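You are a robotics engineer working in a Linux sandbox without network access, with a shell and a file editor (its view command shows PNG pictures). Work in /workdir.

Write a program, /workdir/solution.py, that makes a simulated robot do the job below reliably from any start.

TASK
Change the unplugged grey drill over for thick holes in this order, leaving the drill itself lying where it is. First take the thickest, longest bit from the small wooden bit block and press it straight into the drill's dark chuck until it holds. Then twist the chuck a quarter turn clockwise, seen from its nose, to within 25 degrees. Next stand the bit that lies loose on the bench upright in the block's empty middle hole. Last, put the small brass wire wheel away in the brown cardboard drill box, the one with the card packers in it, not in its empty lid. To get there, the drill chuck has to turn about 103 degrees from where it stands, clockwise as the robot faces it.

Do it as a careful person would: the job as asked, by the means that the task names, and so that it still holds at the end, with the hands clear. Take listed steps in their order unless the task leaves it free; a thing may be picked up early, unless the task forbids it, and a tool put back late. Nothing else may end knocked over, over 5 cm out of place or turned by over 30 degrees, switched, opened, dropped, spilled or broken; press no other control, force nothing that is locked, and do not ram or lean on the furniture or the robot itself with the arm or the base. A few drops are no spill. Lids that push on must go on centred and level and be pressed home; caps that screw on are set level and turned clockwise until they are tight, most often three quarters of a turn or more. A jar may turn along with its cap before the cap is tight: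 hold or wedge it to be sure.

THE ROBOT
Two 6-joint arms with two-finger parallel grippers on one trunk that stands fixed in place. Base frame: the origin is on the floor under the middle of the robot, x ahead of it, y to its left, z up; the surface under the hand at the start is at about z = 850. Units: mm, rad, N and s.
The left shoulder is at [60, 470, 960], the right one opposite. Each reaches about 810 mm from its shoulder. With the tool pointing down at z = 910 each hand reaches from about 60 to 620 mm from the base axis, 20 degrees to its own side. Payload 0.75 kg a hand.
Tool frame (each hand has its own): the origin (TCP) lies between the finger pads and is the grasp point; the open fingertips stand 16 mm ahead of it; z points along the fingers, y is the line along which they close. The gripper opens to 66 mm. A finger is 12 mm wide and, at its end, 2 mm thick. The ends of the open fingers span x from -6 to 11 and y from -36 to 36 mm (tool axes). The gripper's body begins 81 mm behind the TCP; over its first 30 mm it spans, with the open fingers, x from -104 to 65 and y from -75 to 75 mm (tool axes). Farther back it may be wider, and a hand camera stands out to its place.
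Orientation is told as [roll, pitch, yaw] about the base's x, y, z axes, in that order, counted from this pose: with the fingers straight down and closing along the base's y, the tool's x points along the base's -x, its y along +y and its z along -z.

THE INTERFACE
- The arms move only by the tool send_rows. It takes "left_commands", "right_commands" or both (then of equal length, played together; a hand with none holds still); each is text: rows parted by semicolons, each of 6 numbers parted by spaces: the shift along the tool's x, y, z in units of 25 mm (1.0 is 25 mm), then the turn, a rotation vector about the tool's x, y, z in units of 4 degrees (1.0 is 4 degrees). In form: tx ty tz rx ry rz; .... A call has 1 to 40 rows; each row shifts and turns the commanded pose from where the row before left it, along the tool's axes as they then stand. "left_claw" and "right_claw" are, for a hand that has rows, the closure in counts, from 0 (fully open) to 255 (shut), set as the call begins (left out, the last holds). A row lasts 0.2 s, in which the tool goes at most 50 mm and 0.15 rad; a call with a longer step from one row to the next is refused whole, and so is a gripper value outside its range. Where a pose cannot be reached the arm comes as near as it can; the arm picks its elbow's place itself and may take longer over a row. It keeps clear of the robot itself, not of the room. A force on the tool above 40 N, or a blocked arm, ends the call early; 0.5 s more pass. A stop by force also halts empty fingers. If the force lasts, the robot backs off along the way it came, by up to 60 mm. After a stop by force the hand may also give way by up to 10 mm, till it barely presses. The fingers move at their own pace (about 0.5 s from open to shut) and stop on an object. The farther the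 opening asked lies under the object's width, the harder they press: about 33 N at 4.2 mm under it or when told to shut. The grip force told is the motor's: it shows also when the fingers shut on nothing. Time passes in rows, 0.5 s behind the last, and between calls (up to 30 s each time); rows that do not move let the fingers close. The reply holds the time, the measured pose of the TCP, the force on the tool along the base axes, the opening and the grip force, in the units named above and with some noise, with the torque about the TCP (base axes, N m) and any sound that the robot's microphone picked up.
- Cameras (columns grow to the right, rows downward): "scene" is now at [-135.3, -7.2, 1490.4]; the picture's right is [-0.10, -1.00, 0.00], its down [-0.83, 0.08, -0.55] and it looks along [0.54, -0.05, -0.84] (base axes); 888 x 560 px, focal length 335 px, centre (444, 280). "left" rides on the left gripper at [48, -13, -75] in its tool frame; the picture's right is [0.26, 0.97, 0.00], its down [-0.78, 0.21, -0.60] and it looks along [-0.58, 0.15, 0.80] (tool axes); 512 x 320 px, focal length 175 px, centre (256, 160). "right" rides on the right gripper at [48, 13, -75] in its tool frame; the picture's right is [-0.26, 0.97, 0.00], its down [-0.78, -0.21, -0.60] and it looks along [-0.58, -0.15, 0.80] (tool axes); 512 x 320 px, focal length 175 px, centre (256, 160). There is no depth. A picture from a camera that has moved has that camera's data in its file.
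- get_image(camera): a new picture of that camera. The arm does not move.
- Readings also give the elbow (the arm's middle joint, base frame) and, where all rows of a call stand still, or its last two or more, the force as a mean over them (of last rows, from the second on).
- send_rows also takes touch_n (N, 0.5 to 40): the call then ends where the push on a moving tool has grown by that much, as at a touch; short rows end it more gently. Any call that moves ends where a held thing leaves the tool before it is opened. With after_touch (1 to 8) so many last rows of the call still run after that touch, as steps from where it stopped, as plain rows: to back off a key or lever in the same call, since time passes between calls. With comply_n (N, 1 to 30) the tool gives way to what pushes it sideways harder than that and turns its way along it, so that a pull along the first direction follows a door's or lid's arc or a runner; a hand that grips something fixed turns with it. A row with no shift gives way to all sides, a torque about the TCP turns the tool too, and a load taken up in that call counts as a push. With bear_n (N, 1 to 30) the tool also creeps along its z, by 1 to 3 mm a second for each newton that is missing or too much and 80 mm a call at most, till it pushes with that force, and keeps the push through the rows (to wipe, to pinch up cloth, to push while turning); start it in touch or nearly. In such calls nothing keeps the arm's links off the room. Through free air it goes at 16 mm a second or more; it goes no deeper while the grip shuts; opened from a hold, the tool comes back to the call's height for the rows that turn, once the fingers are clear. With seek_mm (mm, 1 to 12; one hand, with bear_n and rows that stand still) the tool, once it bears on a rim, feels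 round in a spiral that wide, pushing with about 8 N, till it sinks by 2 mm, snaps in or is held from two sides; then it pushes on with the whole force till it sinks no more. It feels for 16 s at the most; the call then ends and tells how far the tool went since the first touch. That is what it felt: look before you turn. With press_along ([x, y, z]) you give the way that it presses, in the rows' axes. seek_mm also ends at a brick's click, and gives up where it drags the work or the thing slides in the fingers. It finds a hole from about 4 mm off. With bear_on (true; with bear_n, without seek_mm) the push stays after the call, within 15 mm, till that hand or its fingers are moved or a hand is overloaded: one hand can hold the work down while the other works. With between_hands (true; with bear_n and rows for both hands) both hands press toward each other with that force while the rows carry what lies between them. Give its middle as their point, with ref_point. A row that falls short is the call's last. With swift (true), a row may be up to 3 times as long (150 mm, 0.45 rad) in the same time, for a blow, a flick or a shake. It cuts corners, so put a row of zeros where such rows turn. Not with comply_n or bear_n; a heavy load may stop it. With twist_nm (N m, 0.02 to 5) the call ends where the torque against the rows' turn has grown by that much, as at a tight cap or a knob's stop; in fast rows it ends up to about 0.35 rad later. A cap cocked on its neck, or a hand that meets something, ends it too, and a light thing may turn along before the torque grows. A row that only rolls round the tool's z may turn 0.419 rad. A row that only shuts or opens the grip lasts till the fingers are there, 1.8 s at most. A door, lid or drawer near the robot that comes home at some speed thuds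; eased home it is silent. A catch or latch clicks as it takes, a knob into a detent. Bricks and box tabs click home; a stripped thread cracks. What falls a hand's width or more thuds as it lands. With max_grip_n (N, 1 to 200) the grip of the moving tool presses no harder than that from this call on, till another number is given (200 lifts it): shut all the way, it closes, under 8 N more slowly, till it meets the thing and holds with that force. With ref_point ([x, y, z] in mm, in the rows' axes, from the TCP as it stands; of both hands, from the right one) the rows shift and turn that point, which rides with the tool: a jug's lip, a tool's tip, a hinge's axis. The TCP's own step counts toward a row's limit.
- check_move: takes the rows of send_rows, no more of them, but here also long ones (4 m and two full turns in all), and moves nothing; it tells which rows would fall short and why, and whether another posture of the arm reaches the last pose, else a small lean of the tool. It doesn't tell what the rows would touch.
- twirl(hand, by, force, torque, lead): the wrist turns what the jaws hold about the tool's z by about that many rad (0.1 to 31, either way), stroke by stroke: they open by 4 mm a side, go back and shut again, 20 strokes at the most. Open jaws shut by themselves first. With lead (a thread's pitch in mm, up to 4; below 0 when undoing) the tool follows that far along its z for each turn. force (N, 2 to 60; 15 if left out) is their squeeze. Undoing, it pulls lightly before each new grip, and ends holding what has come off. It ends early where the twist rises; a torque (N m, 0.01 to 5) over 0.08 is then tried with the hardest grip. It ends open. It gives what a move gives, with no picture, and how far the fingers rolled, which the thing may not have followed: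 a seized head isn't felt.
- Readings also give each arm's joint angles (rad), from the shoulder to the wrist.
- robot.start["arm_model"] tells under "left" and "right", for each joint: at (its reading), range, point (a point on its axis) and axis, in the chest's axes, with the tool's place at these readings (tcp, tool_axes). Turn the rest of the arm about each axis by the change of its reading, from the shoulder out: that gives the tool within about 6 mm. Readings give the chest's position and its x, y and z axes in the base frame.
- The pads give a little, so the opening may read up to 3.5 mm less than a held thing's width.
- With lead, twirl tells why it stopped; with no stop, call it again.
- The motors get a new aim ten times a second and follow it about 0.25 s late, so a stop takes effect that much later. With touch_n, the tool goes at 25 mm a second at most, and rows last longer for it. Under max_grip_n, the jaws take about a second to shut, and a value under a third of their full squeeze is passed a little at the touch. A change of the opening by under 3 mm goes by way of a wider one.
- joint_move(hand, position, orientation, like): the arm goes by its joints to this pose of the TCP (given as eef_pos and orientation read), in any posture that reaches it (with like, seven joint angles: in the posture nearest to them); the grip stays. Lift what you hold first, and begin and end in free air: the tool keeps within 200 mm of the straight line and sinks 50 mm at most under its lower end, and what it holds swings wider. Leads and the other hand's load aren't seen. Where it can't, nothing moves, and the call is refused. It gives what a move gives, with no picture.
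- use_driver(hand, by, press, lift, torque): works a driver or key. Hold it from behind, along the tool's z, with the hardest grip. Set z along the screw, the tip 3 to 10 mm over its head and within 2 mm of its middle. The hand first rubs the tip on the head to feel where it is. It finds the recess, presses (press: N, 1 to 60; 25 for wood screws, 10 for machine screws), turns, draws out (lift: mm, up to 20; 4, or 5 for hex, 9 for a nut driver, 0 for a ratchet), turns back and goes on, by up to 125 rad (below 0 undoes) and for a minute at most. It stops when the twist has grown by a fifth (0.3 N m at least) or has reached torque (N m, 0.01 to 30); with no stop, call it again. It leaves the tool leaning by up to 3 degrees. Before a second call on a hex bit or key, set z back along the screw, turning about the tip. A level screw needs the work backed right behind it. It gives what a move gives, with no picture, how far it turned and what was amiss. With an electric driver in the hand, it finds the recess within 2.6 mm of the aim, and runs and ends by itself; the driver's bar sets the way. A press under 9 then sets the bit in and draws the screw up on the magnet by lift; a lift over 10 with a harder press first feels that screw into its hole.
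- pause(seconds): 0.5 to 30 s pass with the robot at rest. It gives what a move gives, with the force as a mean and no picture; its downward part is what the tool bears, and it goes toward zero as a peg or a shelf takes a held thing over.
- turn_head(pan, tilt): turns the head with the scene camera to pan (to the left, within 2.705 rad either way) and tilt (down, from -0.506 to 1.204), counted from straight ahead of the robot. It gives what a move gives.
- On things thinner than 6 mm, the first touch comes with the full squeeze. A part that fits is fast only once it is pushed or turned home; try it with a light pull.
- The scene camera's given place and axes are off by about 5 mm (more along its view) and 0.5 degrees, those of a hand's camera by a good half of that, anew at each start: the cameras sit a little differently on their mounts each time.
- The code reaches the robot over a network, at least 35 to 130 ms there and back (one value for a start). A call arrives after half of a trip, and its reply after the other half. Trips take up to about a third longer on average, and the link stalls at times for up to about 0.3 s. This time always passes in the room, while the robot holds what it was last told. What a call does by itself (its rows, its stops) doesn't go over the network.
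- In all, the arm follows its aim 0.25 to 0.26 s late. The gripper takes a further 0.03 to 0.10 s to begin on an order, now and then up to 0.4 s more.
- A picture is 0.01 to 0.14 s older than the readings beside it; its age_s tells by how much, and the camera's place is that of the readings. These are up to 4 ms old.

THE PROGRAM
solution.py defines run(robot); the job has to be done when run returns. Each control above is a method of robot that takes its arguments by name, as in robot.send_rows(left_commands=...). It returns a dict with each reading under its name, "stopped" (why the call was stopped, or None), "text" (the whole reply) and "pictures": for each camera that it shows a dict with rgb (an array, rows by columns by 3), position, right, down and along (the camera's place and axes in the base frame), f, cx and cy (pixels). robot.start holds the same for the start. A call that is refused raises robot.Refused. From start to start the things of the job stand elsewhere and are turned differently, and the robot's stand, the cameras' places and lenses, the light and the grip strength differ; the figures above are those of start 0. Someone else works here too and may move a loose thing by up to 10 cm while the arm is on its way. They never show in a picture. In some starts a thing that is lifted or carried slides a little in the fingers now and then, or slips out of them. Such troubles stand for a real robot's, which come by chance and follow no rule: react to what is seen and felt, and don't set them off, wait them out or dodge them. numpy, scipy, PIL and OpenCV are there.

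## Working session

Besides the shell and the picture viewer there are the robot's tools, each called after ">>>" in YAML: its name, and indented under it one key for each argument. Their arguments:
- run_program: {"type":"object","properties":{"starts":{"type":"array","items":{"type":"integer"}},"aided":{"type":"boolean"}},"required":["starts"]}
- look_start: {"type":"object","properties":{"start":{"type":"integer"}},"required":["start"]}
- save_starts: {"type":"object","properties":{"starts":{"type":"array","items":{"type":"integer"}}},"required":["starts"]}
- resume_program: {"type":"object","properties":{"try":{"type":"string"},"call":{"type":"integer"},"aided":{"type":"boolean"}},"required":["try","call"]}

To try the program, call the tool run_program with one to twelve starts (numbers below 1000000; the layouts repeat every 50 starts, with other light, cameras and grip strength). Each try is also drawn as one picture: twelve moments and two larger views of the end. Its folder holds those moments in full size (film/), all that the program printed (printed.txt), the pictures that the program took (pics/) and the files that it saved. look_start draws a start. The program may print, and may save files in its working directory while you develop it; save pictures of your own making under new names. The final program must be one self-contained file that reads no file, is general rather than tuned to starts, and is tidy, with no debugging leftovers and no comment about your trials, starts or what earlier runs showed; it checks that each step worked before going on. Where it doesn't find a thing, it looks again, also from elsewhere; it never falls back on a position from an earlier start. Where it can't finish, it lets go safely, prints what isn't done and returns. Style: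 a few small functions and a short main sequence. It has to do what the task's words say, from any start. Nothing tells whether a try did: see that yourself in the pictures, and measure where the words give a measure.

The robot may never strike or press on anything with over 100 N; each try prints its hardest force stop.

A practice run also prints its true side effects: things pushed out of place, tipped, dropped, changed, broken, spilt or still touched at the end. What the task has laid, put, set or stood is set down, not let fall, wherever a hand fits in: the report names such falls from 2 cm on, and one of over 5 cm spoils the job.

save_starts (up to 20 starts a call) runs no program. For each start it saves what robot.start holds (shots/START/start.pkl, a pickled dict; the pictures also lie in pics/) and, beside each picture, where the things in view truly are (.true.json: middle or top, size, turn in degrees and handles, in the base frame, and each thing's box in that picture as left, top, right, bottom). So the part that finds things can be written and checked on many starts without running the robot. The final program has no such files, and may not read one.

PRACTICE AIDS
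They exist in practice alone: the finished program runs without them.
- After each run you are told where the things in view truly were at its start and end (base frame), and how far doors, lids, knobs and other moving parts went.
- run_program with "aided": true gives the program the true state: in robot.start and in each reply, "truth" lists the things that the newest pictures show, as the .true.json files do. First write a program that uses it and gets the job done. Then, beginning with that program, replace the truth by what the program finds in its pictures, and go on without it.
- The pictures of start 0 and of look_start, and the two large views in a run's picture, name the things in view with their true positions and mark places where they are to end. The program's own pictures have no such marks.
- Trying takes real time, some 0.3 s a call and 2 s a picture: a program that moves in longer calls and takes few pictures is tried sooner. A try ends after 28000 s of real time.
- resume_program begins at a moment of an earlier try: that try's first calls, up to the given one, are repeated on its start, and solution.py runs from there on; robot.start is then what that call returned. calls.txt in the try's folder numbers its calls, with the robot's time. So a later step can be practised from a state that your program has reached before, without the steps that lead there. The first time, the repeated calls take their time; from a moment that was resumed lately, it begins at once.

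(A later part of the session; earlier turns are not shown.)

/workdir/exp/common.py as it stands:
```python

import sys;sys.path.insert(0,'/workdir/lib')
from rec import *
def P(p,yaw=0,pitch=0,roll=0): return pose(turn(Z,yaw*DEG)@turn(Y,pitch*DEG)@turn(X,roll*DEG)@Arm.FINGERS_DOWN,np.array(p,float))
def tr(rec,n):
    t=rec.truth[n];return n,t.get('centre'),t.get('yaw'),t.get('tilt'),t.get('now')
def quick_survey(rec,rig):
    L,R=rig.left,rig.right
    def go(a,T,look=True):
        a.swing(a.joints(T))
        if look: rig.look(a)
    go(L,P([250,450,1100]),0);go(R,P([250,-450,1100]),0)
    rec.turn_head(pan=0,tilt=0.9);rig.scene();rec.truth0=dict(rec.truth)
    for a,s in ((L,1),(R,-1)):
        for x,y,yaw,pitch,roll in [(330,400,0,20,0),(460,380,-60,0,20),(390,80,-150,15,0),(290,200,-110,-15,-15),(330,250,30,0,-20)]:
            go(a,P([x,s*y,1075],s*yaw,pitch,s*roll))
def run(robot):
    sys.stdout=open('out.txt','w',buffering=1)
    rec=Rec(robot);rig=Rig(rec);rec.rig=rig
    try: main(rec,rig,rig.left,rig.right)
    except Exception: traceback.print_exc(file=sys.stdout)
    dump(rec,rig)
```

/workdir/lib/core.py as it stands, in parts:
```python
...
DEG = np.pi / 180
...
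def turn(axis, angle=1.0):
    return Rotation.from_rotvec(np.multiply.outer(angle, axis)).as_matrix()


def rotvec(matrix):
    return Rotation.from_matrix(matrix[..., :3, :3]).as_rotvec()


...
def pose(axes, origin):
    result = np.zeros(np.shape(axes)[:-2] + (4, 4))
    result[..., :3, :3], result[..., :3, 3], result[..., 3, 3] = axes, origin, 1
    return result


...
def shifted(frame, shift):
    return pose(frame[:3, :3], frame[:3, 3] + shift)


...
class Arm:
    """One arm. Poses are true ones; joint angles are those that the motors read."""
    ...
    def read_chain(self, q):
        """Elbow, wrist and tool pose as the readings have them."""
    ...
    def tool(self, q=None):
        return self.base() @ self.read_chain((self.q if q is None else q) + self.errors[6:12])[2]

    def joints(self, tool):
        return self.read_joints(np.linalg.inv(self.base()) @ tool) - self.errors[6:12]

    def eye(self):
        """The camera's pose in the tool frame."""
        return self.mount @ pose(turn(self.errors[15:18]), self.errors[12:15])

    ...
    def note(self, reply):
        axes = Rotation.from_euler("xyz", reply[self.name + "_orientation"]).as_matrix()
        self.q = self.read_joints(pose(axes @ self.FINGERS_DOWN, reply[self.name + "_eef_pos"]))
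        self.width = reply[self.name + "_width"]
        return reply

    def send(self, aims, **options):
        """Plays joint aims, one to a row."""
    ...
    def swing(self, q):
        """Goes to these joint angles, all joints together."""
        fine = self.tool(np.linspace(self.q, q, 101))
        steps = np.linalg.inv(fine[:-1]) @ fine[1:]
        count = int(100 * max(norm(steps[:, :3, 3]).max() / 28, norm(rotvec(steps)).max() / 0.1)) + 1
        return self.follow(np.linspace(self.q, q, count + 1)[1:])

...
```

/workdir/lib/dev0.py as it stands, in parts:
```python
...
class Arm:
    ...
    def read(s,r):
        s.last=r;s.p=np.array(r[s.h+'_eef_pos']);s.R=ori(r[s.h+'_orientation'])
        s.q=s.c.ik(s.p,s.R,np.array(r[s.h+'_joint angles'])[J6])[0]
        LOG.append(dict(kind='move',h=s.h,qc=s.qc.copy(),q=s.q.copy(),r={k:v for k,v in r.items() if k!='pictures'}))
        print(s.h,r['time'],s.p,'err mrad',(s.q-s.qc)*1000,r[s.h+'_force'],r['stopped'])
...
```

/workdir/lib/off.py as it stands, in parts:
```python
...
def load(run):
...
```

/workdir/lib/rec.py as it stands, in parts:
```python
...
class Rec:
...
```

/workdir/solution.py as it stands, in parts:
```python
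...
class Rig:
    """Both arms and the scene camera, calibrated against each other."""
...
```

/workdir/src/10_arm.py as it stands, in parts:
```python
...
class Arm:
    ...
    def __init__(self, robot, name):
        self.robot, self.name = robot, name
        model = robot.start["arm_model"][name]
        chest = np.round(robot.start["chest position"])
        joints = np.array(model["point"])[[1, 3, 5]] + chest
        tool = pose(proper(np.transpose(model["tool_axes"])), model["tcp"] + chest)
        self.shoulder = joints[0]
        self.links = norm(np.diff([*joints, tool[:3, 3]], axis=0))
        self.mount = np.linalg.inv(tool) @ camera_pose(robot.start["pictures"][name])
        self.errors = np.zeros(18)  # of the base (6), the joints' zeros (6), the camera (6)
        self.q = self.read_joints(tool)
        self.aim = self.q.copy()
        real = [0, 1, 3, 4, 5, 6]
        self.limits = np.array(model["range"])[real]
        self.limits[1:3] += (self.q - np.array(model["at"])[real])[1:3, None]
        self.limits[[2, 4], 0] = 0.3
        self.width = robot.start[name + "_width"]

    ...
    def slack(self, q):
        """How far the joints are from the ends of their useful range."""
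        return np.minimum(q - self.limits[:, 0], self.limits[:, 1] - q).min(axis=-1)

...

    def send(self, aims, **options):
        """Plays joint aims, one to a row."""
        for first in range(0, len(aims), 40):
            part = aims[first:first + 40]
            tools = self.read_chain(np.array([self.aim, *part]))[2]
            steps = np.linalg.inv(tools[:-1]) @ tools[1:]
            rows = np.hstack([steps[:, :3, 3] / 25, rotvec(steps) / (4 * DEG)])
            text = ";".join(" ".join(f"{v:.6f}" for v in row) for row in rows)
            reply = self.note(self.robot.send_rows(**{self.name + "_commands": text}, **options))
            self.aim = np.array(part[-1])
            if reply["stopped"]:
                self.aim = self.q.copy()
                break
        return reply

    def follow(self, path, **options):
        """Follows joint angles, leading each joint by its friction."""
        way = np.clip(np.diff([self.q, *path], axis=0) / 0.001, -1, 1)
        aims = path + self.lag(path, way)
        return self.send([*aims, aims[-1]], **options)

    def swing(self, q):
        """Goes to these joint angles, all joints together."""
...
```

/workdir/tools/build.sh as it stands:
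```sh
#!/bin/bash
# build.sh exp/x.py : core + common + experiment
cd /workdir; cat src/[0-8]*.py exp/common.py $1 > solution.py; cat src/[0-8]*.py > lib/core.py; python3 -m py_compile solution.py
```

View /workdir/view/a.png

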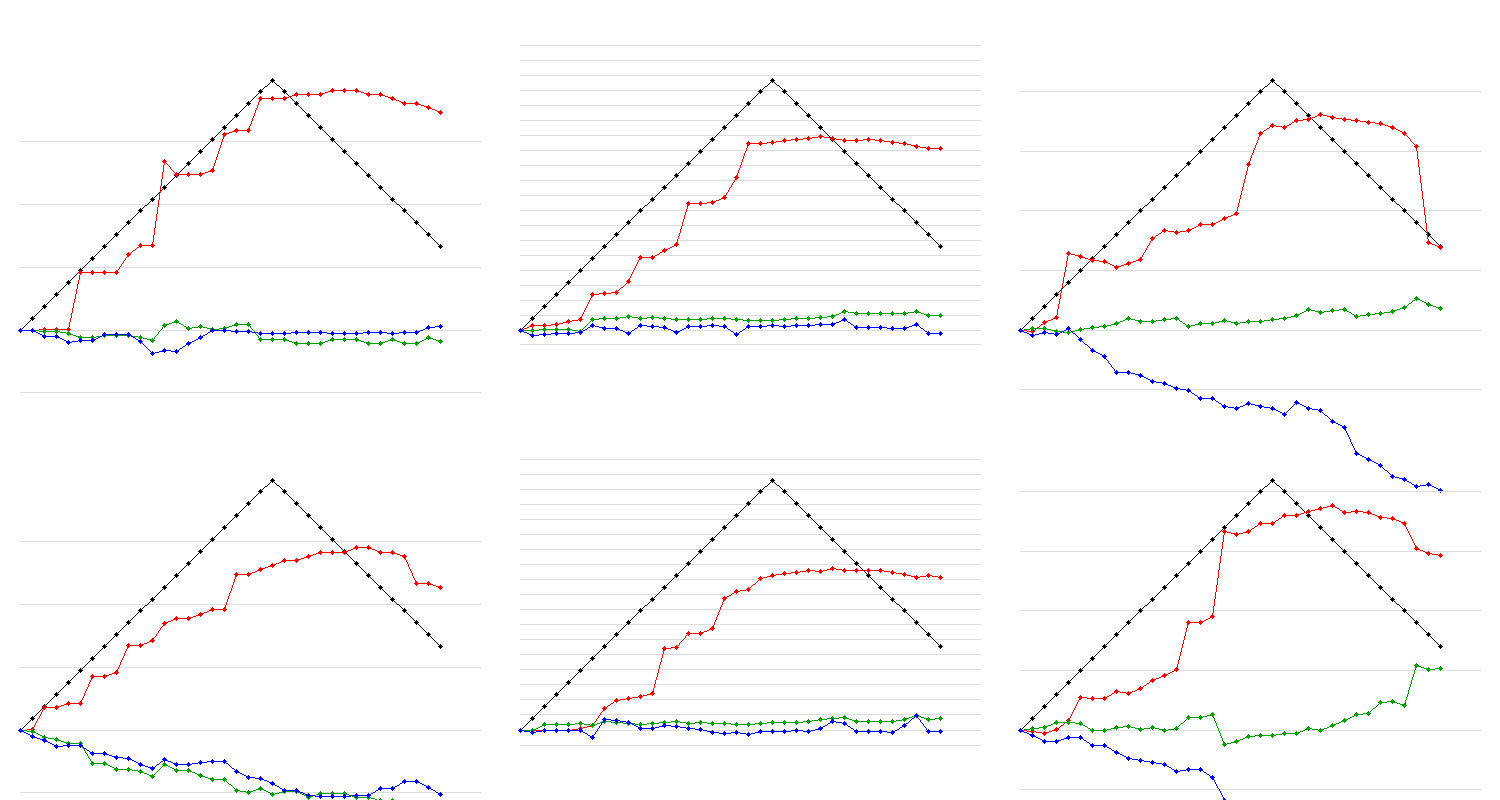

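```bash
cd /workdir && cat > exp/e6.py <<'E'
def main(rec,rig,L,R):
    np.set_printoptions(precision=1)
    def jm(q):
        T=R.read_chain(q)[2];R.note(rec.joint_move(hand='right',position=list(T[:3,3]),orientation=list(Rotation.from_matrix(T[:3,:3]@Arm.FINGERS_DOWN).as_euler('xyz'))));R.aim=q.copy()
    L.swing(L.joints(P([250,450,1100])))
    T0=P([300,-50,1000],180,35);q0=R.joints(T0);R.swing(q0);jm(q0);rec.pause(seconds=20)
    def at(d): return R.joints(shifted(T0,d*X))
    for d in (0,.1,.2,.4,.7,1,2):
      for tail in (0,1,3):
        o=[]
        for i in range(5):
            R.send([at(d),q0]+[q0]*tail);o.append(rec.last['right_force'])
        print(d,tail,np.diff(o,axis=0).std(0)/1.41)
    for step in (.3,.6,2):
      o=[]
      for i in range(7):
        R.send([at(-8),at(-16),at(-16)]);R.send([at(-d) for d in np.arange(12,-.01,-step)][1:]);o.append(R.tool()[:3,3]-T0[:3,3])
      print('step',step);print(np.array(o).T)
    rng=np.random.default_rng(0)
    for i in range(40):
        R.send([q0+rng.normal(size=6)*.015]*2)
E
tools/build.sh exp/e6.py
```

```text
(no output)
```

>>> run_program:
  starts: [2]
  aided: true

```text
start 2: the program ran to its end; ended at 339 s after 191 calls; force stops 0; side effects: none; picture: runs/015_start2/film.png
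truly, at the start (base frame, mm): drill chuck nose middle [367.0, -19.0, 883.0], turned 89.0 degrees; drill chuck middle [387.0, -19.0, 883.0], turned to 1.2 degrees (shut 0.0, open 360.0); medium drill bit middle [316.0, -230.0, 853.0], turned -90.0 degrees; bit block slot top [370.0, -375.0, 857.0], turned 172.0 degrees; wire wheel middle [249.0, 142.0, 874.0], turned 158.0 degrees; cardboard drill box top [619.0, 260.0, 853.0], turned -85.0 degrees; thick drill bit middle [328.0, -369.0, 911.0], turned 172.0 degrees; thin drill bit middle [412.0, -381.0, 899.0], turned 172.0 degrees; drill bit block middle [370.0, -375.0, 865.0], turned 172.0 degrees; electric drill middle [494.0, 14.0, 877.0], turned -1.0 degrees; grey drill cord middle [541.0, -216.0, 896.0]; drill trigger middle [525.0, 26.0, 874.0], slid to -0.0 (shut 0.0, open 7.0); drill plug middle [584.0, -150.0, 871.0], turned -90.0 degrees; wood chip middle [543.0, -445.0, 852.0], turned -120.0 degrees
truly, at the end (base frame, mm): drill chuck nose middle [367.0, -19.0, 883.0], turned 89.0 degrees; drill chuck middle [387.0, -19.0, 883.0], turned to 1.2 degrees (shut 0.0, open 360.0); medium drill bit middle [316.0, -230.0, 853.0], turned -90.0 degrees; wire wheel middle [249.0, 142.0, 874.0], turned 158.0 degrees; cardboard drill box top [619.0, 260.0, 853.0], turned -85.0 degrees; electric drill middle [494.0, 14.0, 877.0], turned -1.0 degrees; drill trigger middle [525.0, 26.0, 874.0], slid to -0.0 (shut 0.0, open 7.0); grey drill cord middle [541.0, -216.0, 896.0]; drill plug middle [584.0, -150.0, 871.0], turned -90.0 degrees; card scrap middle [505.0, 389.0, 851.0], turned -70.0 degrees; drill bit block middle [370.0, -375.0, 865.0], turned 172.0 degrees; timber batten middle [300.0, 770.0, 870.0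], turned -88.0 degrees; cardboard box lid middle [598.0, 515.0, 926.0], turned -85.0 degrees; marked pine block middle [490.0, 750.0, 867.0], turned -86.0 degrees
truly, parts that move: drill chuck turns from 0 (shut) to 360 (open) degrees: 1.2 at the start, 1.2 to 1.2 on the way, 1.2 at the end; drill trigger slides from 0 (shut) to 7 (open) mm: -0 at the start, -0 to -0 on the way, -0 at the end
```

```bash
cd /workdir && tail -n 60 runs/015_start*/out.txt; cat > tools/stiff.py <<'E'
import sys;sys.path.insert(0,'lib')
from off import *
rig,D=load(sys.argv[1]);R=rig.right
st={s[0]:s for s in D['states']}
A=[];B=[];M=[];Js=[]
for i,(n,k,r) in list(enumerate(D['log']))[-40:]:
    if 'right_commands' in k and i+1 in st:
        q,aim,w=st[i+1][1][1];M.append((q-st[i][1][1][0])*1e3)
        T=R.read_chain(q)[2];J=[]
        for j in range(6):
            T2=R.read_chain(q+1e-5*np.eye(6)[j])[2];J.append(np.r_[(T2[:3,3]-T[:3,3])/1e-2,rotvec(T2@np.linalg.inv(T))/1e-5])
        A.append((aim-q)*1e3);B.append(np.r_[r['right_force'],r['right_ft_torque']]);Js.append(J)
A=np.array(A);B=np.array(B);M=np.array(M);J=np.mean(Js,0)
C=np.linalg.lstsq(np.c_[A,np.ones(len(A))],B,rcond=None)[0];print(C.T,(np.c_[A,np.ones(len(A))]@C-B).std(0),B.std(0));print(J@C.T*1000)
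im=np.full((600,900,3),255,np.uint8)
for j in range(6):
    o=np.array([150+300*(j%3),150+300*(j//3)]);cv2.line(im,o-[140,0],o+[140,0],0);cv2.line(im,o-[0,140],o+[0,140],0)
    for m,a in zip(M[:,j],A[:,j]):cv2.circle(im,(o+[m*3,-a*(4 if j==1 else 10)]).astype(int),2,(0,0,255),-1)
cv2.imwrite('view/a.png',im)
E
python3 tools/stiff.py 015_start2
```

```text
0 0 [0.5 0.3 0.4]
0 1 [0.6 0.8 0.3]
0 3 [0.2 0.4 0.8]
0.1 0 [0.4 0.4 0.1]
0.1 1 [0.8 0.8 0.7]
0.1 3 [0.5 0.8 0.5]
0.2 0 [1.1 3.3 1.1]
0.2 1 [1.3 2.6 0.8]
0.2 3 [1.3 2.7 1.1]
0.4 0 [0.7 4.2 1.5]
0.4 1 [0.5 1.5 0.3]
0.4 3 [0.8 1.2 0.5]
0.7 0 [1.2 4.7 1.7]
0.7 1 [0.6 3.2 1.6]
0.7 3 [1.4 5.6 3.1]
1 0 [0.9 1.  0.4]
1 1 [0.7 3.9 2. ]
1 3 [1.3 4.1 1.1]
2 0 [1.4 3.5 1.8]
2 1 [0.8 2.2 0.5]
2 3 [1.5 4.  1.8]
step 0.3
[[ -4.2  -4.6  -6.1  -6.   -7.5  -8.   -9.1]
 [ -2.3  -1.7  -1.8  -2.1  -1.5  -1.2  -2.5]
 [-13.3 -14.5 -16.3 -17.4 -19.1 -20.2 -22. ]]
step 0.6
[[ -9.5  -9.7 -10.  -10.2 -11.3 -11.4 -10.8]
 [ -2.2  -3.1  -2.9  -1.7  -2.2  -2.4  -3. ]
 [-22.4 -22.7 -21.8 -19.6 -19.9 -20.1 -19.6]]
step 2
[[-12.1 -12.7 -13.8 -13.7 -13.5 -14.4 -14.2]
 [ -2.6  -2.4  -2.   -2.   -3.4  -3.4  -2.9]
 [-18.9 -18.7 -19.  -18.6 -19.7 -19.9 -18.9]]
[[ 0.16 -0.15  0.14  0.1   0.17 -0.11  2.28]
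 [-0.12 -0.51  0.41  0.45  0.64 -0.2  -8.28]
 [ 0.13  0.13  0.26  0.27  0.13 -0.1   8.96]
 [-0.01 -0.    0.01 -0.04  0.03 -0.01 -0.38]
 [ 0.01 -0.   -0.   -0.02 -0.   -0.01 -0.03]
 [-0.01 -0.    0.01 -0.01  0.02  0.   -0.08]] [1.3  5.33 1.96 0.24 0.09 0.16] [2.71 9.75 2.97 0.3  0.12 0.2 ]
[[ -103.51   -54.4     38.53    50.16    96.67     0.92 -2920.38]
 [  -52.95   -64.62  -121.8    -85.67   -77.15    50.91 -3939.91]
 [  -13.81    95.    -196.75  -168.3   -234.51    93.37  -618.86]
 [  -32.15     3.14   -46.43   -63.94   -32.97    16.64 -1479.43]
 [   31.89   107.18   -93.28   -56.6   -166.34    47.    1960.41]
 [    2.32    -0.57     0.58   -11.21     0.21    -6.37  -142.93]]
```

```bash
cd /workdir && sed -n '20,22p;110,112p' runs/015_start2/calls.txt | cut -c1-330; python3 - <<'E'
import sys;sys.path.insert(0,'lib')
from off import *
rig,D=load('015_start2');R=rig.right
st={s[0]:s for s in D['states']}
o=[]
for i,(n,k,r) in enumerate(D['log']):
    if i+1 in st:
        q,aim,w=st[i+1][1][1];A,B=R.read_chain(q)[2],R.read_chain(aim)[2]
        o.append([*(A[:3,3]-B[:3,3]),*rotvec(A@np.linalg.inv(B))*1000,*r['right_force'],r['time']])
o=np.array(o)
im=np.full((900,1400,3),255,np.uint8)
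for g in range(3):
  for v in range(-30,31,10):cv2.line(im,(0,150+300*g-v*5),(1400,150+300*g-v*5),(200,200,200) if v else 0)
  for j,c in enumerate([(0,0,255),(0,160,0),(255,0,0)]):cv2.polylines(im,[np.c_[np.arange(len(o))*7,150+300*g-5*o[:,3*g+j]].astype(np.int32)],False,c)
cv2.imwrite('view/a.png',im);print(np.diff(o[:,-1])[::5])
E
```

```text
20 53.9 s send_rows
21 54.9 s send_rows
22 55.9 s send_rows
110 168.8 s send_rows
111 177.4 s send_rows
112 178.6 s send_rows
[7.6 1.  1.2 1.6 1.  1.2 1.6 1.  1.2 1.6 1.  1.2 1.6 1.  1.2 1.6 1.  1.2 1.6 1.  1.2 1.8 1.2 8.7 1.2 4.6 1.2 4.6 1.2 1.8 1.  1.  1.  1.1 1.  1.  1.  1. ]
```

View /workdir/view/a.png

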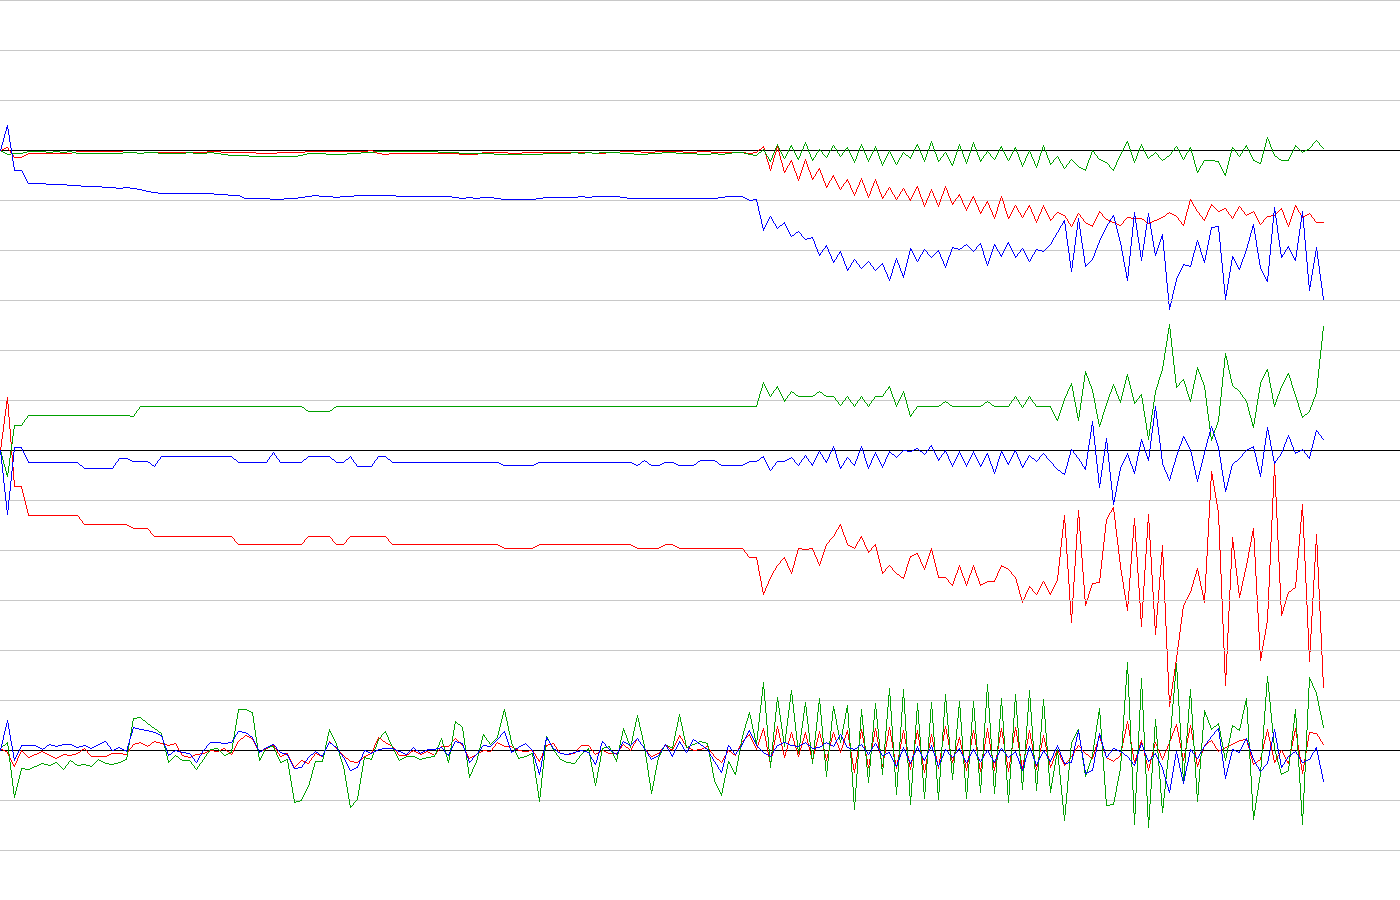

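```bash
cd /workdir && python3 - <<'E'
s=open('src/10_arm.py').read()
a=s.index("    def send(self");b=s.index("    def follow(")
s=s[:a]+'''    def send(self, aims, **options):
        """Plays joint aims, one to a row. Rows count in 0.1 mm and mrad; the rest is carried over."""
        for first in range(0, len(aims), 40):
            rows = []
            for self.aim in np.array(aims[first:first + 40]):
                step = np.linalg.inv(self.command) @ self.read_chain(self.aim)[2]
                shift, spin = step[:3, 3].round(1), rotvec(step).round(3)
                self.command = self.command @ pose(turn(spin), shift)
                rows.append(" ".join(f"{v:.6f}" for v in [*shift / 25, *spin / (4 * DEG)]))
            reply = self.note(self.robot.send_rows(**{self.name + "_commands": ";".join(rows)}, **options))
            if reply["stopped"]:
                self.aim, self.command = self.q, self.read_chain(self.q)[2]
                break
        return reply

    def anchor(self):
        """Sets the commanded pose outright, so that the rows start from a known one."""
        angles = Rotation.from_matrix(self.command[:3, :3] @ self.FINGERS_DOWN).as_euler("xyz")
        self.note(self.robot.joint_move(hand=self.name, position=list(self.command[:3, 3]),
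                                        orientation=list(angles)))

'''+s[b:]
s=s.replace("        self.aim = self.q.copy()\n        real","        self.aim, self.command = self.q, tool\n        real")
open('src/10_arm.py','w').write(s)
E
cat > exp/e7.py <<'E'
def main(rec,rig,L,R):
    L.swing(L.joints(P([250,450,1100])))
    R.anchor()
    rng=np.random.default_rng(0)
    for k in range(24):
        while 1:
            q0=R.joints(P([rng.uniform(250,520),rng.uniform(-450,50),rng.uniform(1080,1120)],rng.uniform(-180,180),rng.uniform(-50,30),rng.uniform(-30,30)))
            if R.slack(q0)>.25 and abs(q0[3])<1.8 and R.tool(np.linspace(R.q,q0,20))[:,2,3].min()>1065:break
        R.swing(q0)
        for i in range(5):
            d=rng.choice([-1,1],6)*[.02,.04,.025,.025,.025,.025];R.send(list(np.linspace(R.aim,q0+d,4)[[1,2,3,3]]))
    print(R.aim-R.q);R.anchor();print(R.aim-R.q)
E
tools/build.sh exp/e7.py
```

```text
(no output)
```

>>> run_program:
  starts: [2,3,9]
  aided: true

```text
start 2: the simulator could not run this start; take another

start 3: the simulator could not run this start; take another

start 9: the simulator could not run this start; take another
```

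```bash
cd /workdir && tail -n 6 runs/016_start*/out.txt; cat > tools/stiff.py <<'E'
import sys;sys.path.insert(0,'lib')
from off import *
im=np.full((900,1500,3),255,np.uint8)
for run,col in zip(sys.argv[1:],[(0,0,255),(0,160,0),(255,0,0)]):
  rig,D=load(run);R=rig.right
  st={s[0]:s for s in D['states']}
  A=[];B=[];M=[];G=[]
  for i,(n,k,r) in list(enumerate(D['log']))[2:]:
    if 'right_commands' in k and i+1 in st:
        q,aim,w=st[i+1][1][1];M.append((q-st[i][1][1][0])*1e3)
        c=R.read_chain(q);T=c[2];J=[];g=[]
        for j in range(6):
            c2=R.read_chain(q+1e-5*np.eye(6)[j]);T2=c2[2];J.append(np.r_[(T2[:3,3]-T[:3,3])/1e-2,rotvec(T2@np.linalg.inv(T))/1e-5])
            g.append(np.array([c2[0][2]-c[0][2],c2[1][2]-c[1][2],T2[2,3]-T[2,3]])/1e-2)
        A.append((aim-q)*1e3);B.append(np.array(J)@np.r_[r['right_force'],r['right_ft_torque']]);G.append(g)
  A=np.array(A);B=np.array(B);M=np.array(M);G=np.array(G)
  for j in range(6):
    m=abs(M[:,j])>8;s=np.sign(M[m,j]);g=G[m,j];load_=abs(g@[.3,1,.3])
    F=np.c_[s,s*load_,g,np.ones(m.sum())];c=np.linalg.lstsq(F,A[m,j],rcond=1e-5)[0]
    print(run,j,c,'res',(F@c-A[m,j]).std().round(2),'kp',np.polyfit(A[:,j],B[:,j],1)[0].round(4)*1000,np.corrcoef(A[:,j],B[:,j])[0,1].round(2),'fric',(B[m,j]*s).mean().round(2))
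    o=np.array([20+500*(j%3),200+450*(j//3)]);cv2.line(im,o,o+[450,0],0)
    for i in np.flatnonzero(m):cv2.circle(im,(o+[i*3,-A[i,j]*(5 if j==1 else 12)]).astype(int),2,col,-1 if M[i,j]>0 else 1)
cv2.imwrite('view/a.png',im)
E
python3 tools/stiff.py 016_start2 016_start3 016_start9
```

```text
==> runs/016_start2/out.txt <==

==> runs/016_start3/out.txt <==

==> runs/016_start9/out.txt <==Traceback (most recent call last):
  File "/workdir/tools/stiff.py", line 5, in <module>
    rig,D=load(run);R=rig.right
          ~~~~^^^^^
  File "/workdir/lib/off.py", line 9, in load
    D=pickle.load(open(glob.glob(f'/workdir/runs/{run}/log.pkl')[0],'rb'))
                       ~~~~~~~~~~~~~~~~~~~~~~~~~~~~~~~~~~~~~~~~~^^^
IndexError: list index out of range
```

View /workdir/view/a.png

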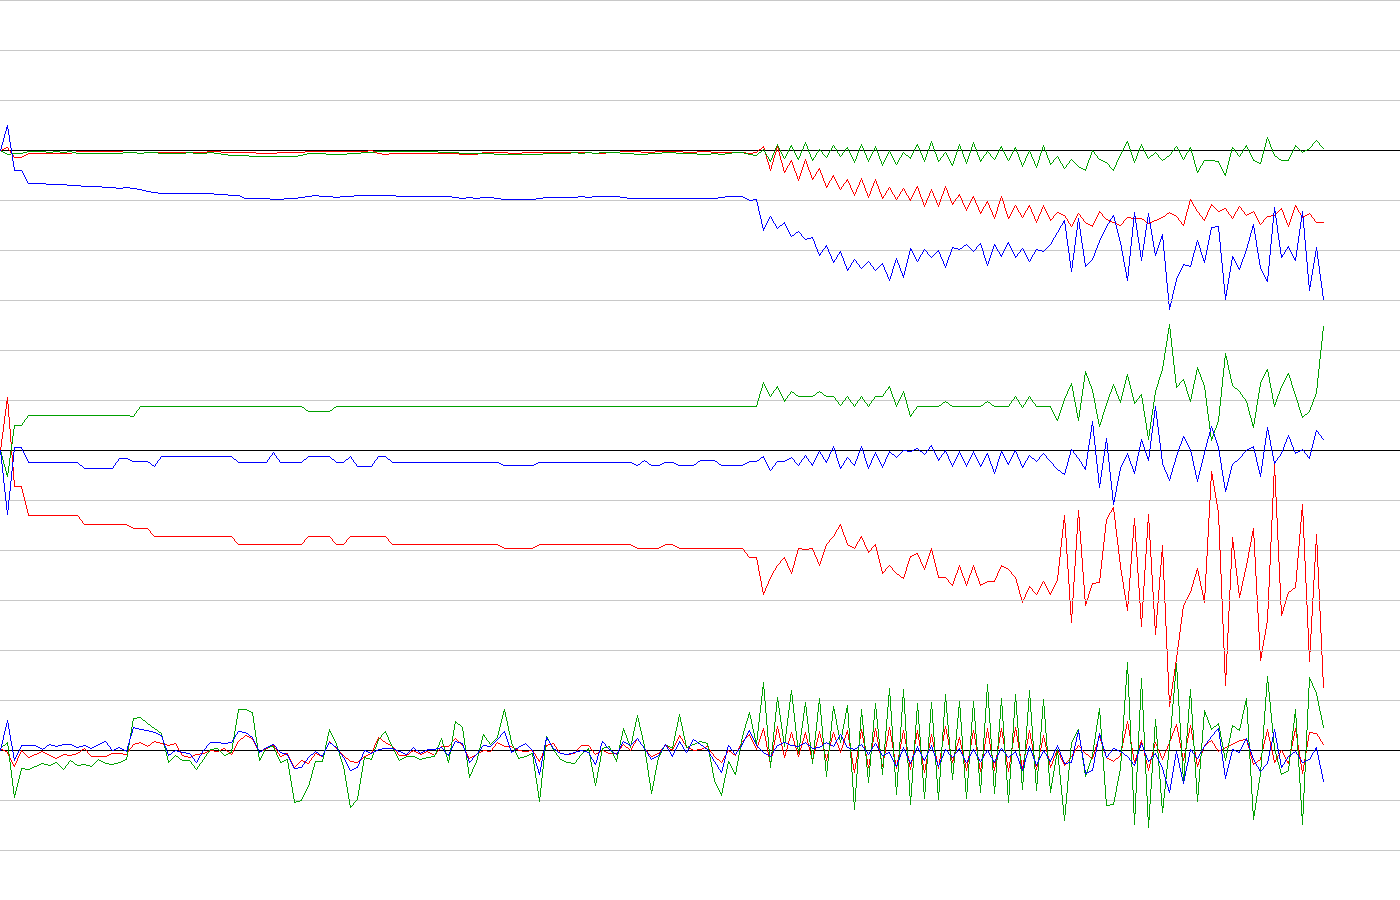

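```bash
cd /workdir; ls -la --time-style=full-iso runs/016_start*; tail -n 3 runs/016_start*/calls.txt runs/016_start*/printed.txt; ps aux | tail -n 12 | cut -c1-200
```

```text
runs/016_start2:
total 32
drwxr-xr-x  4 agent agent  4096 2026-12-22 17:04:33.356547151 +0000 .
drwxr-xr-x 27 agent agent  4096 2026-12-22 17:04:32.324547107 +0000 ..
drwxr-xr-x  2 agent agent  4096 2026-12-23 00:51:23.411885346 +0000 .link
-rw-r--r--  1 agent agent     0 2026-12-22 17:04:33.356547151 +0000 out.txt
drwxr-xr-x  2 agent agent  4096 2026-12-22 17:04:32.913664826 +0000 pics
-rw-r--r--  1 agent agent     0 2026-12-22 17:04:32.872347417 +0000 printed.txt
-rw-r--r--  1 agent agent 15615 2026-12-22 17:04:32.328674638 +0000 solution.py

runs/016_start3:
total 32
drwxr-xr-x  4 agent agent  4096 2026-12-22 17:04:28.852546961 +0000 .
drwxr-xr-x 27 agent agent  4096 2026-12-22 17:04:32.324547107 +0000 ..
drwxr-xr-x  2 agent agent  4096 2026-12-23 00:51:18.955885159 +0000 .link
-rw-r--r--  1 agent agent     0 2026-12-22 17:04:28.852546961 +0000 out.txt
drwxr-xr-x  2 agent agent  4096 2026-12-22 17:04:28.436853244 +0000 pics
-rw-r--r--  1 agent agent     0 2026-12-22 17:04:28.409476835 +0000 printed.txt
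-rw-r--r--  1 agent agent 15615 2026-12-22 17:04:27.852508806 +0000 solution.py

runs/016_start9:
total 32
drwxr-xr-x  4 agent agent  4096 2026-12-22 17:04:29.776547000 +0000 .
drwxr-xr-x 27 agent agent  4096 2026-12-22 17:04:32.324547107 +0000 ..
drwxr-xr-x  2 agent agent  4096 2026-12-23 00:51:19.955885201 +0000 .link
-rw-r--r--  1 agent agent     0 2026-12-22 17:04:29.776547000 +0000 out.txt
drwxr-xr-x  2 agent agent  4096 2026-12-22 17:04:29.448243038 +0000 pics
-rw-r--r--  1 agent agent     0 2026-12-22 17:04:29.421438968 +0000 printed.txt
-rw-r--r--  1 agent agent 15615 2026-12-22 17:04:28.872580086 +0000 solution.py
==> runs/016_start2/printed.txt <==

==> runs/016_start3/printed.txt <==

==> runs/016_start9/printed.txt <==
root      2309  0.0  0.0      0     0 ?        I    Dec22   0:00 [kworker/u8:4-ext4-rsv-conversion]
root      2550  0.0  0.0      0     0 ?        I    Dec22   0:00 [kworker/u8:0-flush-254:0]
root      2629  0.0  0.0      0     0 ?        I    Dec22   0:00 [kworker/1:0-cgroup_pidlist_destroy]
root      2699  0.0  0.0      0     0 ?        I    Dec22   0:00 [kworker/0:1-cgroup_pidlist_destroy]
root      2904  0.0  0.0      0     0 ?        I    Dec22   0:00 [kworker/1:1-events]
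root      2908  0.0  0.0      0     0 ?        I    00:51   0:00 [kworker/0:2]
root      2909  0.0  0.0      0     0 ?        I    00:51   0:00 [kworker/1:2-cgroup_pidlist_destroy]
agent     3041  0.0  0.0   5904  3132 ?        S    00:51   0:00 bash /dev/fd/3
agent     3042  0.0  0.0   5644  2772 ?        S    00:51   0:00 bash /dev/fd/3
agent     3047  0.0  0.1   7112  4236 ?        R    00:51   0:00 ps aux
agent     3048  0.0  0.0   7696  3324 ?        S    00:51   0:00 tail -n 12
agent     3049  0.0  0.0   7696  3364 ?        S    00:51   0:00 cut -c1-200tail: cannot open 'runs/016_start*/calls.txt' for reading: No such file or directory
```

```bash
cd /workdir
python3 - <<'E'
s=open('exp/common.py').read()
s=s.replace("""    rec=Rec(robot);rig=Rig(rec);rec.rig=rig
    try: main(rec,rig,rig.left,rig.right)
    except Exception: traceback.print_exc(file=sys.stdout)
""","""    import signal,faulthandler
    def late(*a): raise KeyboardInterrupt('watchdog')
    limit=globals().get('LIMIT',900)
    faulthandler.dump_traceback_later(limit+60,exit=True,file=sys.stdout)
    try: signal.signal(signal.SIGALRM,late);signal.alarm(limit)
    except ValueError: print('no alarm')
    rec=Rec(robot);rig=Rig(rec);rec.rig=rig
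    try: main(rec,rig,rig.left,rig.right)
    except BaseException: traceback.print_exc(file=sys.stdout)
    signal.alarm(0);faulthandler.cancel_dump_traceback_later()
""")
open('exp/common.py','w').write(s)
s=open('exp/e7.py').read()
s=s.replace("while 1:","for tries in range(300):").replace("range(24)","range(18)").replace("""min()>1065:break
""","""min()>1040:break
        else: continue
""")
open('exp/e7.py','w').write('LIMIT=500\n'+s)
E
tools/build.sh exp/e7.py; cat exp/e7.py; grep -n "while" solution.py
```

```text
LIMIT=500
def main(rec,rig,L,R):
    L.swing(L.joints(P([250,450,1100])))
    R.anchor()
    rng=np.random.default_rng(0)
    for k in range(18):
        for tries in range(300):
            q0=R.joints(P([rng.uniform(250,520),rng.uniform(-450,50),rng.uniform(1080,1120)],rng.uniform(-180,180),rng.uniform(-50,30),rng.uniform(-30,30)))
            if R.slack(q0)>.25 and abs(q0[3])<1.8 and R.tool(np.linspace(R.q,q0,20))[:,2,3].min()>1040:break
        else: continue
        R.swing(q0)
        for i in range(5):
            d=rng.choice([-1,1],6)*[.02,.04,.025,.025,.025,.025];R.send(list(np.linspace(R.aim,q0+d,4)[[1,2,3,3]]))
    print(R.aim-R.q);R.anchor();print(R.aim-R.q)
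```

```bash
cd /workdir && sed -i 's/^    R.anchor()$/    R.swing(R.joints(P([250,-450,1100])));R.anchor();print("anchored")/' exp/e7.py && tools/build.sh exp/e7.py
```

```text
(no output)
```

>>> run_program:
  starts: [2,3]
  aided: true

```text
start 2: the program ran to its end; ended at 246 s after 114 calls; force stops 0; side effects: none; picture: runs/017_start2/film.png
truly, at the start (base frame, mm): drill chuck nose middle [367.0, -19.0, 883.0], turned 89.0 degrees; drill chuck middle [387.0, -19.0, 883.0], turned to 1.2 degrees (shut 0.0, open 360.0); medium drill bit middle [316.0, -230.0, 853.0], turned -90.0 degrees; bit block slot top [370.0, -375.0, 857.0], turned 172.0 degrees; wire wheel middle [249.0, 142.0, 874.0], turned 158.0 degrees; cardboard drill box top [619.0, 260.0, 853.0], turned -85.0 degrees; thick drill bit middle [328.0, -369.0, 911.0], turned 172.0 degrees; thin drill bit middle [412.0, -381.0, 899.0], turned 172.0 degrees; drill bit block middle [370.0, -375.0, 865.0], turned 172.0 degrees; electric drill middle [494.0, 14.0, 877.0], turned -1.0 degrees; grey drill cord middle [541.0, -216.0, 896.0]; drill trigger middle [525.0, 26.0, 874.0], slid to -0.0 (shut 0.0, open 7.0); drill plug middle [584.0, -150.0, 871.0], turned -90.0 degrees; wood chip middle [543.0, -445.0, 852.0], turned -120.0 degrees
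truly, at the end (base frame, mm): drill chuck nose middle [367.0, -19.0, 883.0], turned 89.0 degrees; drill chuck middle [387.0, -19.0, 883.0], turned to 1.2 degrees (shut 0.0, open 360.0); medium drill bit middle [316.0, -230.0, 853.0], turned -90.0 degrees; bit block slot top [370.0, -375.0, 857.0], turned 172.0 degrees; wire wheel middle [249.0, 142.0, 874.0], turned 158.0 degrees; cardboard drill box top [619.0, 260.0, 853.0], turned -85.0 degrees; thick drill bit middle [328.0, -369.0, 911.0], turned 172.0 degrees; thin drill bit middle [412.0, -381.0, 899.0], turned 172.0 degrees; drill bit block middle [370.0, -375.0, 865.0], turned 172.0 degrees; grey drill cord middle [541.0, -216.0, 896.0]; wood chip middle [543.0, -445.0, 852.0], turned -120.0 degrees; cartridge fuse middle [384.0, -570.0, 857.0], turned -80.0 degrees; drill plug middle [584.0, -150.0, 871.0], turned -90.0 degrees; blue charger plug middle [644.0, -409.0, 867.0], turned 134.0 degrees; timber batten middle [300.0, 770.0, 870.0], turned -88.0 degrees; cartridge fuse middle [384.0, -645.0, 857.0], turned -105.0 degrees
truly, parts that move: drill chuck turns from 0 (shut) to 360 (open) degrees: 1.2 at the start, 1.2 to 1.2 on the way, 1.2 at the end; drill trigger slides from 0 (shut) to 7 (open) mm: -0 at the start, -0 to -0 on the way, -0 at the end; inner bench outlet switch turns from 0 (shut) to 48 (open) degrees: 0 at the start, 0 to 0 on the way, 0 at the end; blue charger black clamp lever turns from 0 (shut) to 28 (open) degrees: -0 at the start, -0 to -0 on the way, -0 at the end; multimeter dial turns from 0 (shut) to 180 (open) degrees: 0 at the start, 0 to 0 on the way, 0 at the end

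start 3: the program ran to its end; ended at 240 s after 114 calls; force stops 0; side effects: none; picture: runs/017_start3/film.png
truly, at the start (base frame, mm): drill chuck nose middle [367.0, 30.0, 883.0], turned 90.0 degrees; drill chuck middle [388.0, 29.0, 883.0], turned to 1.1 degrees (shut 0.0, open 360.0); medium drill bit middle [316.0, -180.0, 853.0], turned -90.0 degrees; bit block slot top [445.0, -328.0, 857.0], turned -19.0 degrees; wire wheel middle [451.0, 239.0, 874.0], turned 22.0 degrees; cardboard drill box top [619.0, 310.0, 853.0], turned -85.0 degrees; thin drill bit middle [405.0, -315.0, 899.0], turned -19.0 degrees; electric drill middle [494.0, 63.0, 877.0], turned 0.0 degrees; grey drill cord middle [530.0, -156.0, 898.0]; drill trigger middle [525.0, 76.0, 874.0], slid to -0.0 (shut 0.0, open 7.0); drill bit block middle [445.0, -328.0, 865.0], turned -19.0 degrees; thick drill bit middle [485.0, -342.0, 911.0], turned -19.0 degrees; drill plug middle [584.0, -100.0, 871.0], turned -90.0 degrees
truly, at the end (base frame, mm): drill chuck nose middle [367.0, 30.0, 883.0], turned 90.0 degrees; drill chuck middle [388.0, 29.0, 883.0], turned to 1.1 degrees (shut 0.0, open 360.0); medium drill bit middle [316.0, -180.0, 853.0], turned -90.0 degrees; bit block slot top [445.0, -328.0, 857.0], turned -19.0 degrees; wire wheel middle [451.0, 239.0, 874.0], turned 22.0 degrees; cardboard drill box top [619.0, 310.0, 853.0], turned -85.0 degrees; thin drill bit middle [405.0, -315.0, 899.0], turned -19.0 degrees; thick drill bit middle [485.0, -342.0, 911.0], turned -19.0 degrees; drill bit block middle [445.0, -328.0, 865.0], turned -19.0 degrees; wood chip middle [543.0, -395.0, 852.0], turned -120.0 degrees; cartridge fuse middle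 [384.0, -520.0, 857.0], turned -80.0 degrees; grey drill cord middle [530.0, -156.0, 898.0]; blue charger plug middle [644.0, -358.0, 868.0], turned 153.0 degrees; cartridge fuse middle [384.0, -595.0, 857.0], turned -105.0 degrees; gate battery middle [495.0, -640.0, 897.0], turned -87.0 degrees; drill plug middle [584.0, -100.0, 871.0], turned -90.0 degrees
truly, parts that move: drill chuck turns from 0 (shut) to 360 (open) degrees: 1.1 at the start, 1.1 to 1.1 on the way, 1.1 at the end; drill trigger slides from 0 (shut) to 7 (open) mm: -0 at the start, -0 to -0 on the way, -0 at the end; inner bench outlet switch turns from 0 (shut) to 48 (open) degrees: 0 at the start, 0 to 0 on the way, 0 at the end; blue charger black clamp lever turns from 0 (shut) to 28 (open) degrees: -0 at the start, -0 to -0 on the way, -0 at the end; multimeter dial turns from 0 (shut) to 180 (open) degrees: 0 at the start, 0 to 0 on the way, 0 at the end
```

```bash
cd /workdir; tail -n 6 runs/017_start*/out.txt; python3 tools/stiff.py 017_start2 017_start3
```

```text
==> runs/017_start2/out.txt <==
anchored
[ 0.01 -0.04 -0.01  0.   -0.   -0.  ]
[ 0.   -0.03 -0.01  0.    0.   -0.  ]

==> runs/017_start3/out.txt <==
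anchored
[ 0.   -0.03 -0.01  0.    0.   -0.  ]
[ 0.   -0.03 -0.01  0.    0.    0.  ]
017_start2 0 [-17.73  -0.     0.     0.     0.    -5.84] res 130.85 kp -0.5 -0.08 fric -0.29
017_start2 1 [   39.76  -126.07  1711.71 -1218.02   -22.11  -360.07] res 138.47 kp 2.6 0.26 fric -0.71
017_start2 2 [ -253.92   659.31     0.   -4176.58    90.13 -1212.34] res 140.06 kp -0.1 -0.0 fric -2.89
017_start2 3 [   8.08 -526.57    0.      0.   -982.89   78.14] res 155.81 kp 0.3 0.13 fric -0.11
017_start2 4 [   0.18  -98.37    0.      0.   -677.64  -18.74] res 128.36 kp -1.2 -0.09 fric 0.18
017_start2 5 [-39.69  -0.     0.     0.    -0.    41.09] res 935.99 kp 0.0 0.02 fric -0.02
017_start3 0 [-18.21  -0.     0.    -0.     0.    -6.14] res 131.65 kp -0.8 -0.12 fric -0.26
017_start3 1 [  37.66 -121.03  845.36 -323.19  -41.39  -98.34] res 138.18 kp 1.4 0.14 fric -0.65
017_start3 2 [-197.82  494.87   -0.   -507.4   163.33  -98.05] res 130.79 kp 1.4 0.08 fric -3.17
017_start3 3 [   5.78 -454.13    0.      0.   -981.33   78.08] res 154.44 kp 0.3 0.14 fric -0.11
017_start3 4 [   5.29  141.63    0.      0.   -597.4   -17.98] res 111.7 kp -1.0 -0.07 fric 0.31
017_start3 5 [22.38  0.    0.    0.   -0.   18.71] res 872.58 kp -0.0 -0.03 fric -0.03
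```

```bash
cd /workdir && sed -i 's/q,aim,w=st\[i+1\]\[1\]\[1\];M/q=st[i+1][1][1][0];aim=st[i][1][1][1];M/' tools/stiff.py && python3 tools/stiff.py 017_start2 017_start3
```

```text
017_start2 0 [ 3.03  0.   -0.   -0.   -0.    0.93] res 3.19 kp -56.099999999999994 -0.24 fric -0.29
017_start2 1 [   5.15   21.7  -356.54  405.31    3.38  106.61] res 3.01 kp -47.800000000000004 -0.49 fric -0.71
017_start2 2 [   1.09   10.48   -0.   -197.18    7.44  -62.35] res 5.19 kp -316.3 -0.66 fric -2.89
017_start2 3 [ 3.03  3.68 -0.    0.   33.77 -2.07] res 2.93 kp -27.400000000000002 -0.29 fric -0.11
017_start2 4 [ 2.81 19.56 -0.    0.   24.43 -0.4 ] res 3.94 kp 35.5 0.08 fric 0.18
017_start2 5 [2.41 0.   0.   0.   0.   0.62] res 4.16 kp -2.7 -0.26 fric -0.02
017_start3 0 [ 2.87  0.   -0.    0.   -0.    0.96] res 3.02 kp -54.199999999999996 -0.22 fric -0.26
017_start3 1 [  6.21  20.84  95.26 -57.79   8.5  -29.1 ] res 3.48 kp -43.0 -0.44 fric -0.65
017_start3 2 [  -9.42   38.72   -0.   -658.19    5.74 -200.66] res 5.96 kp -299.70000000000005 -0.71 fric -3.17
017_start3 3 [ 1.44 57.33  0.    0.   29.52 -1.2 ] res 3.49 kp -22.2 -0.23 fric -0.11
017_start3 4 [ 2.65 29.88  0.    0.   27.13  0.86] res 4.18 kp 41.7 0.09 fric 0.31
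017_start3 5 [ 3.35  0.    0.    0.   -0.    0.96] res 3.82 kp -3.6 -0.36 fric -0.03
```

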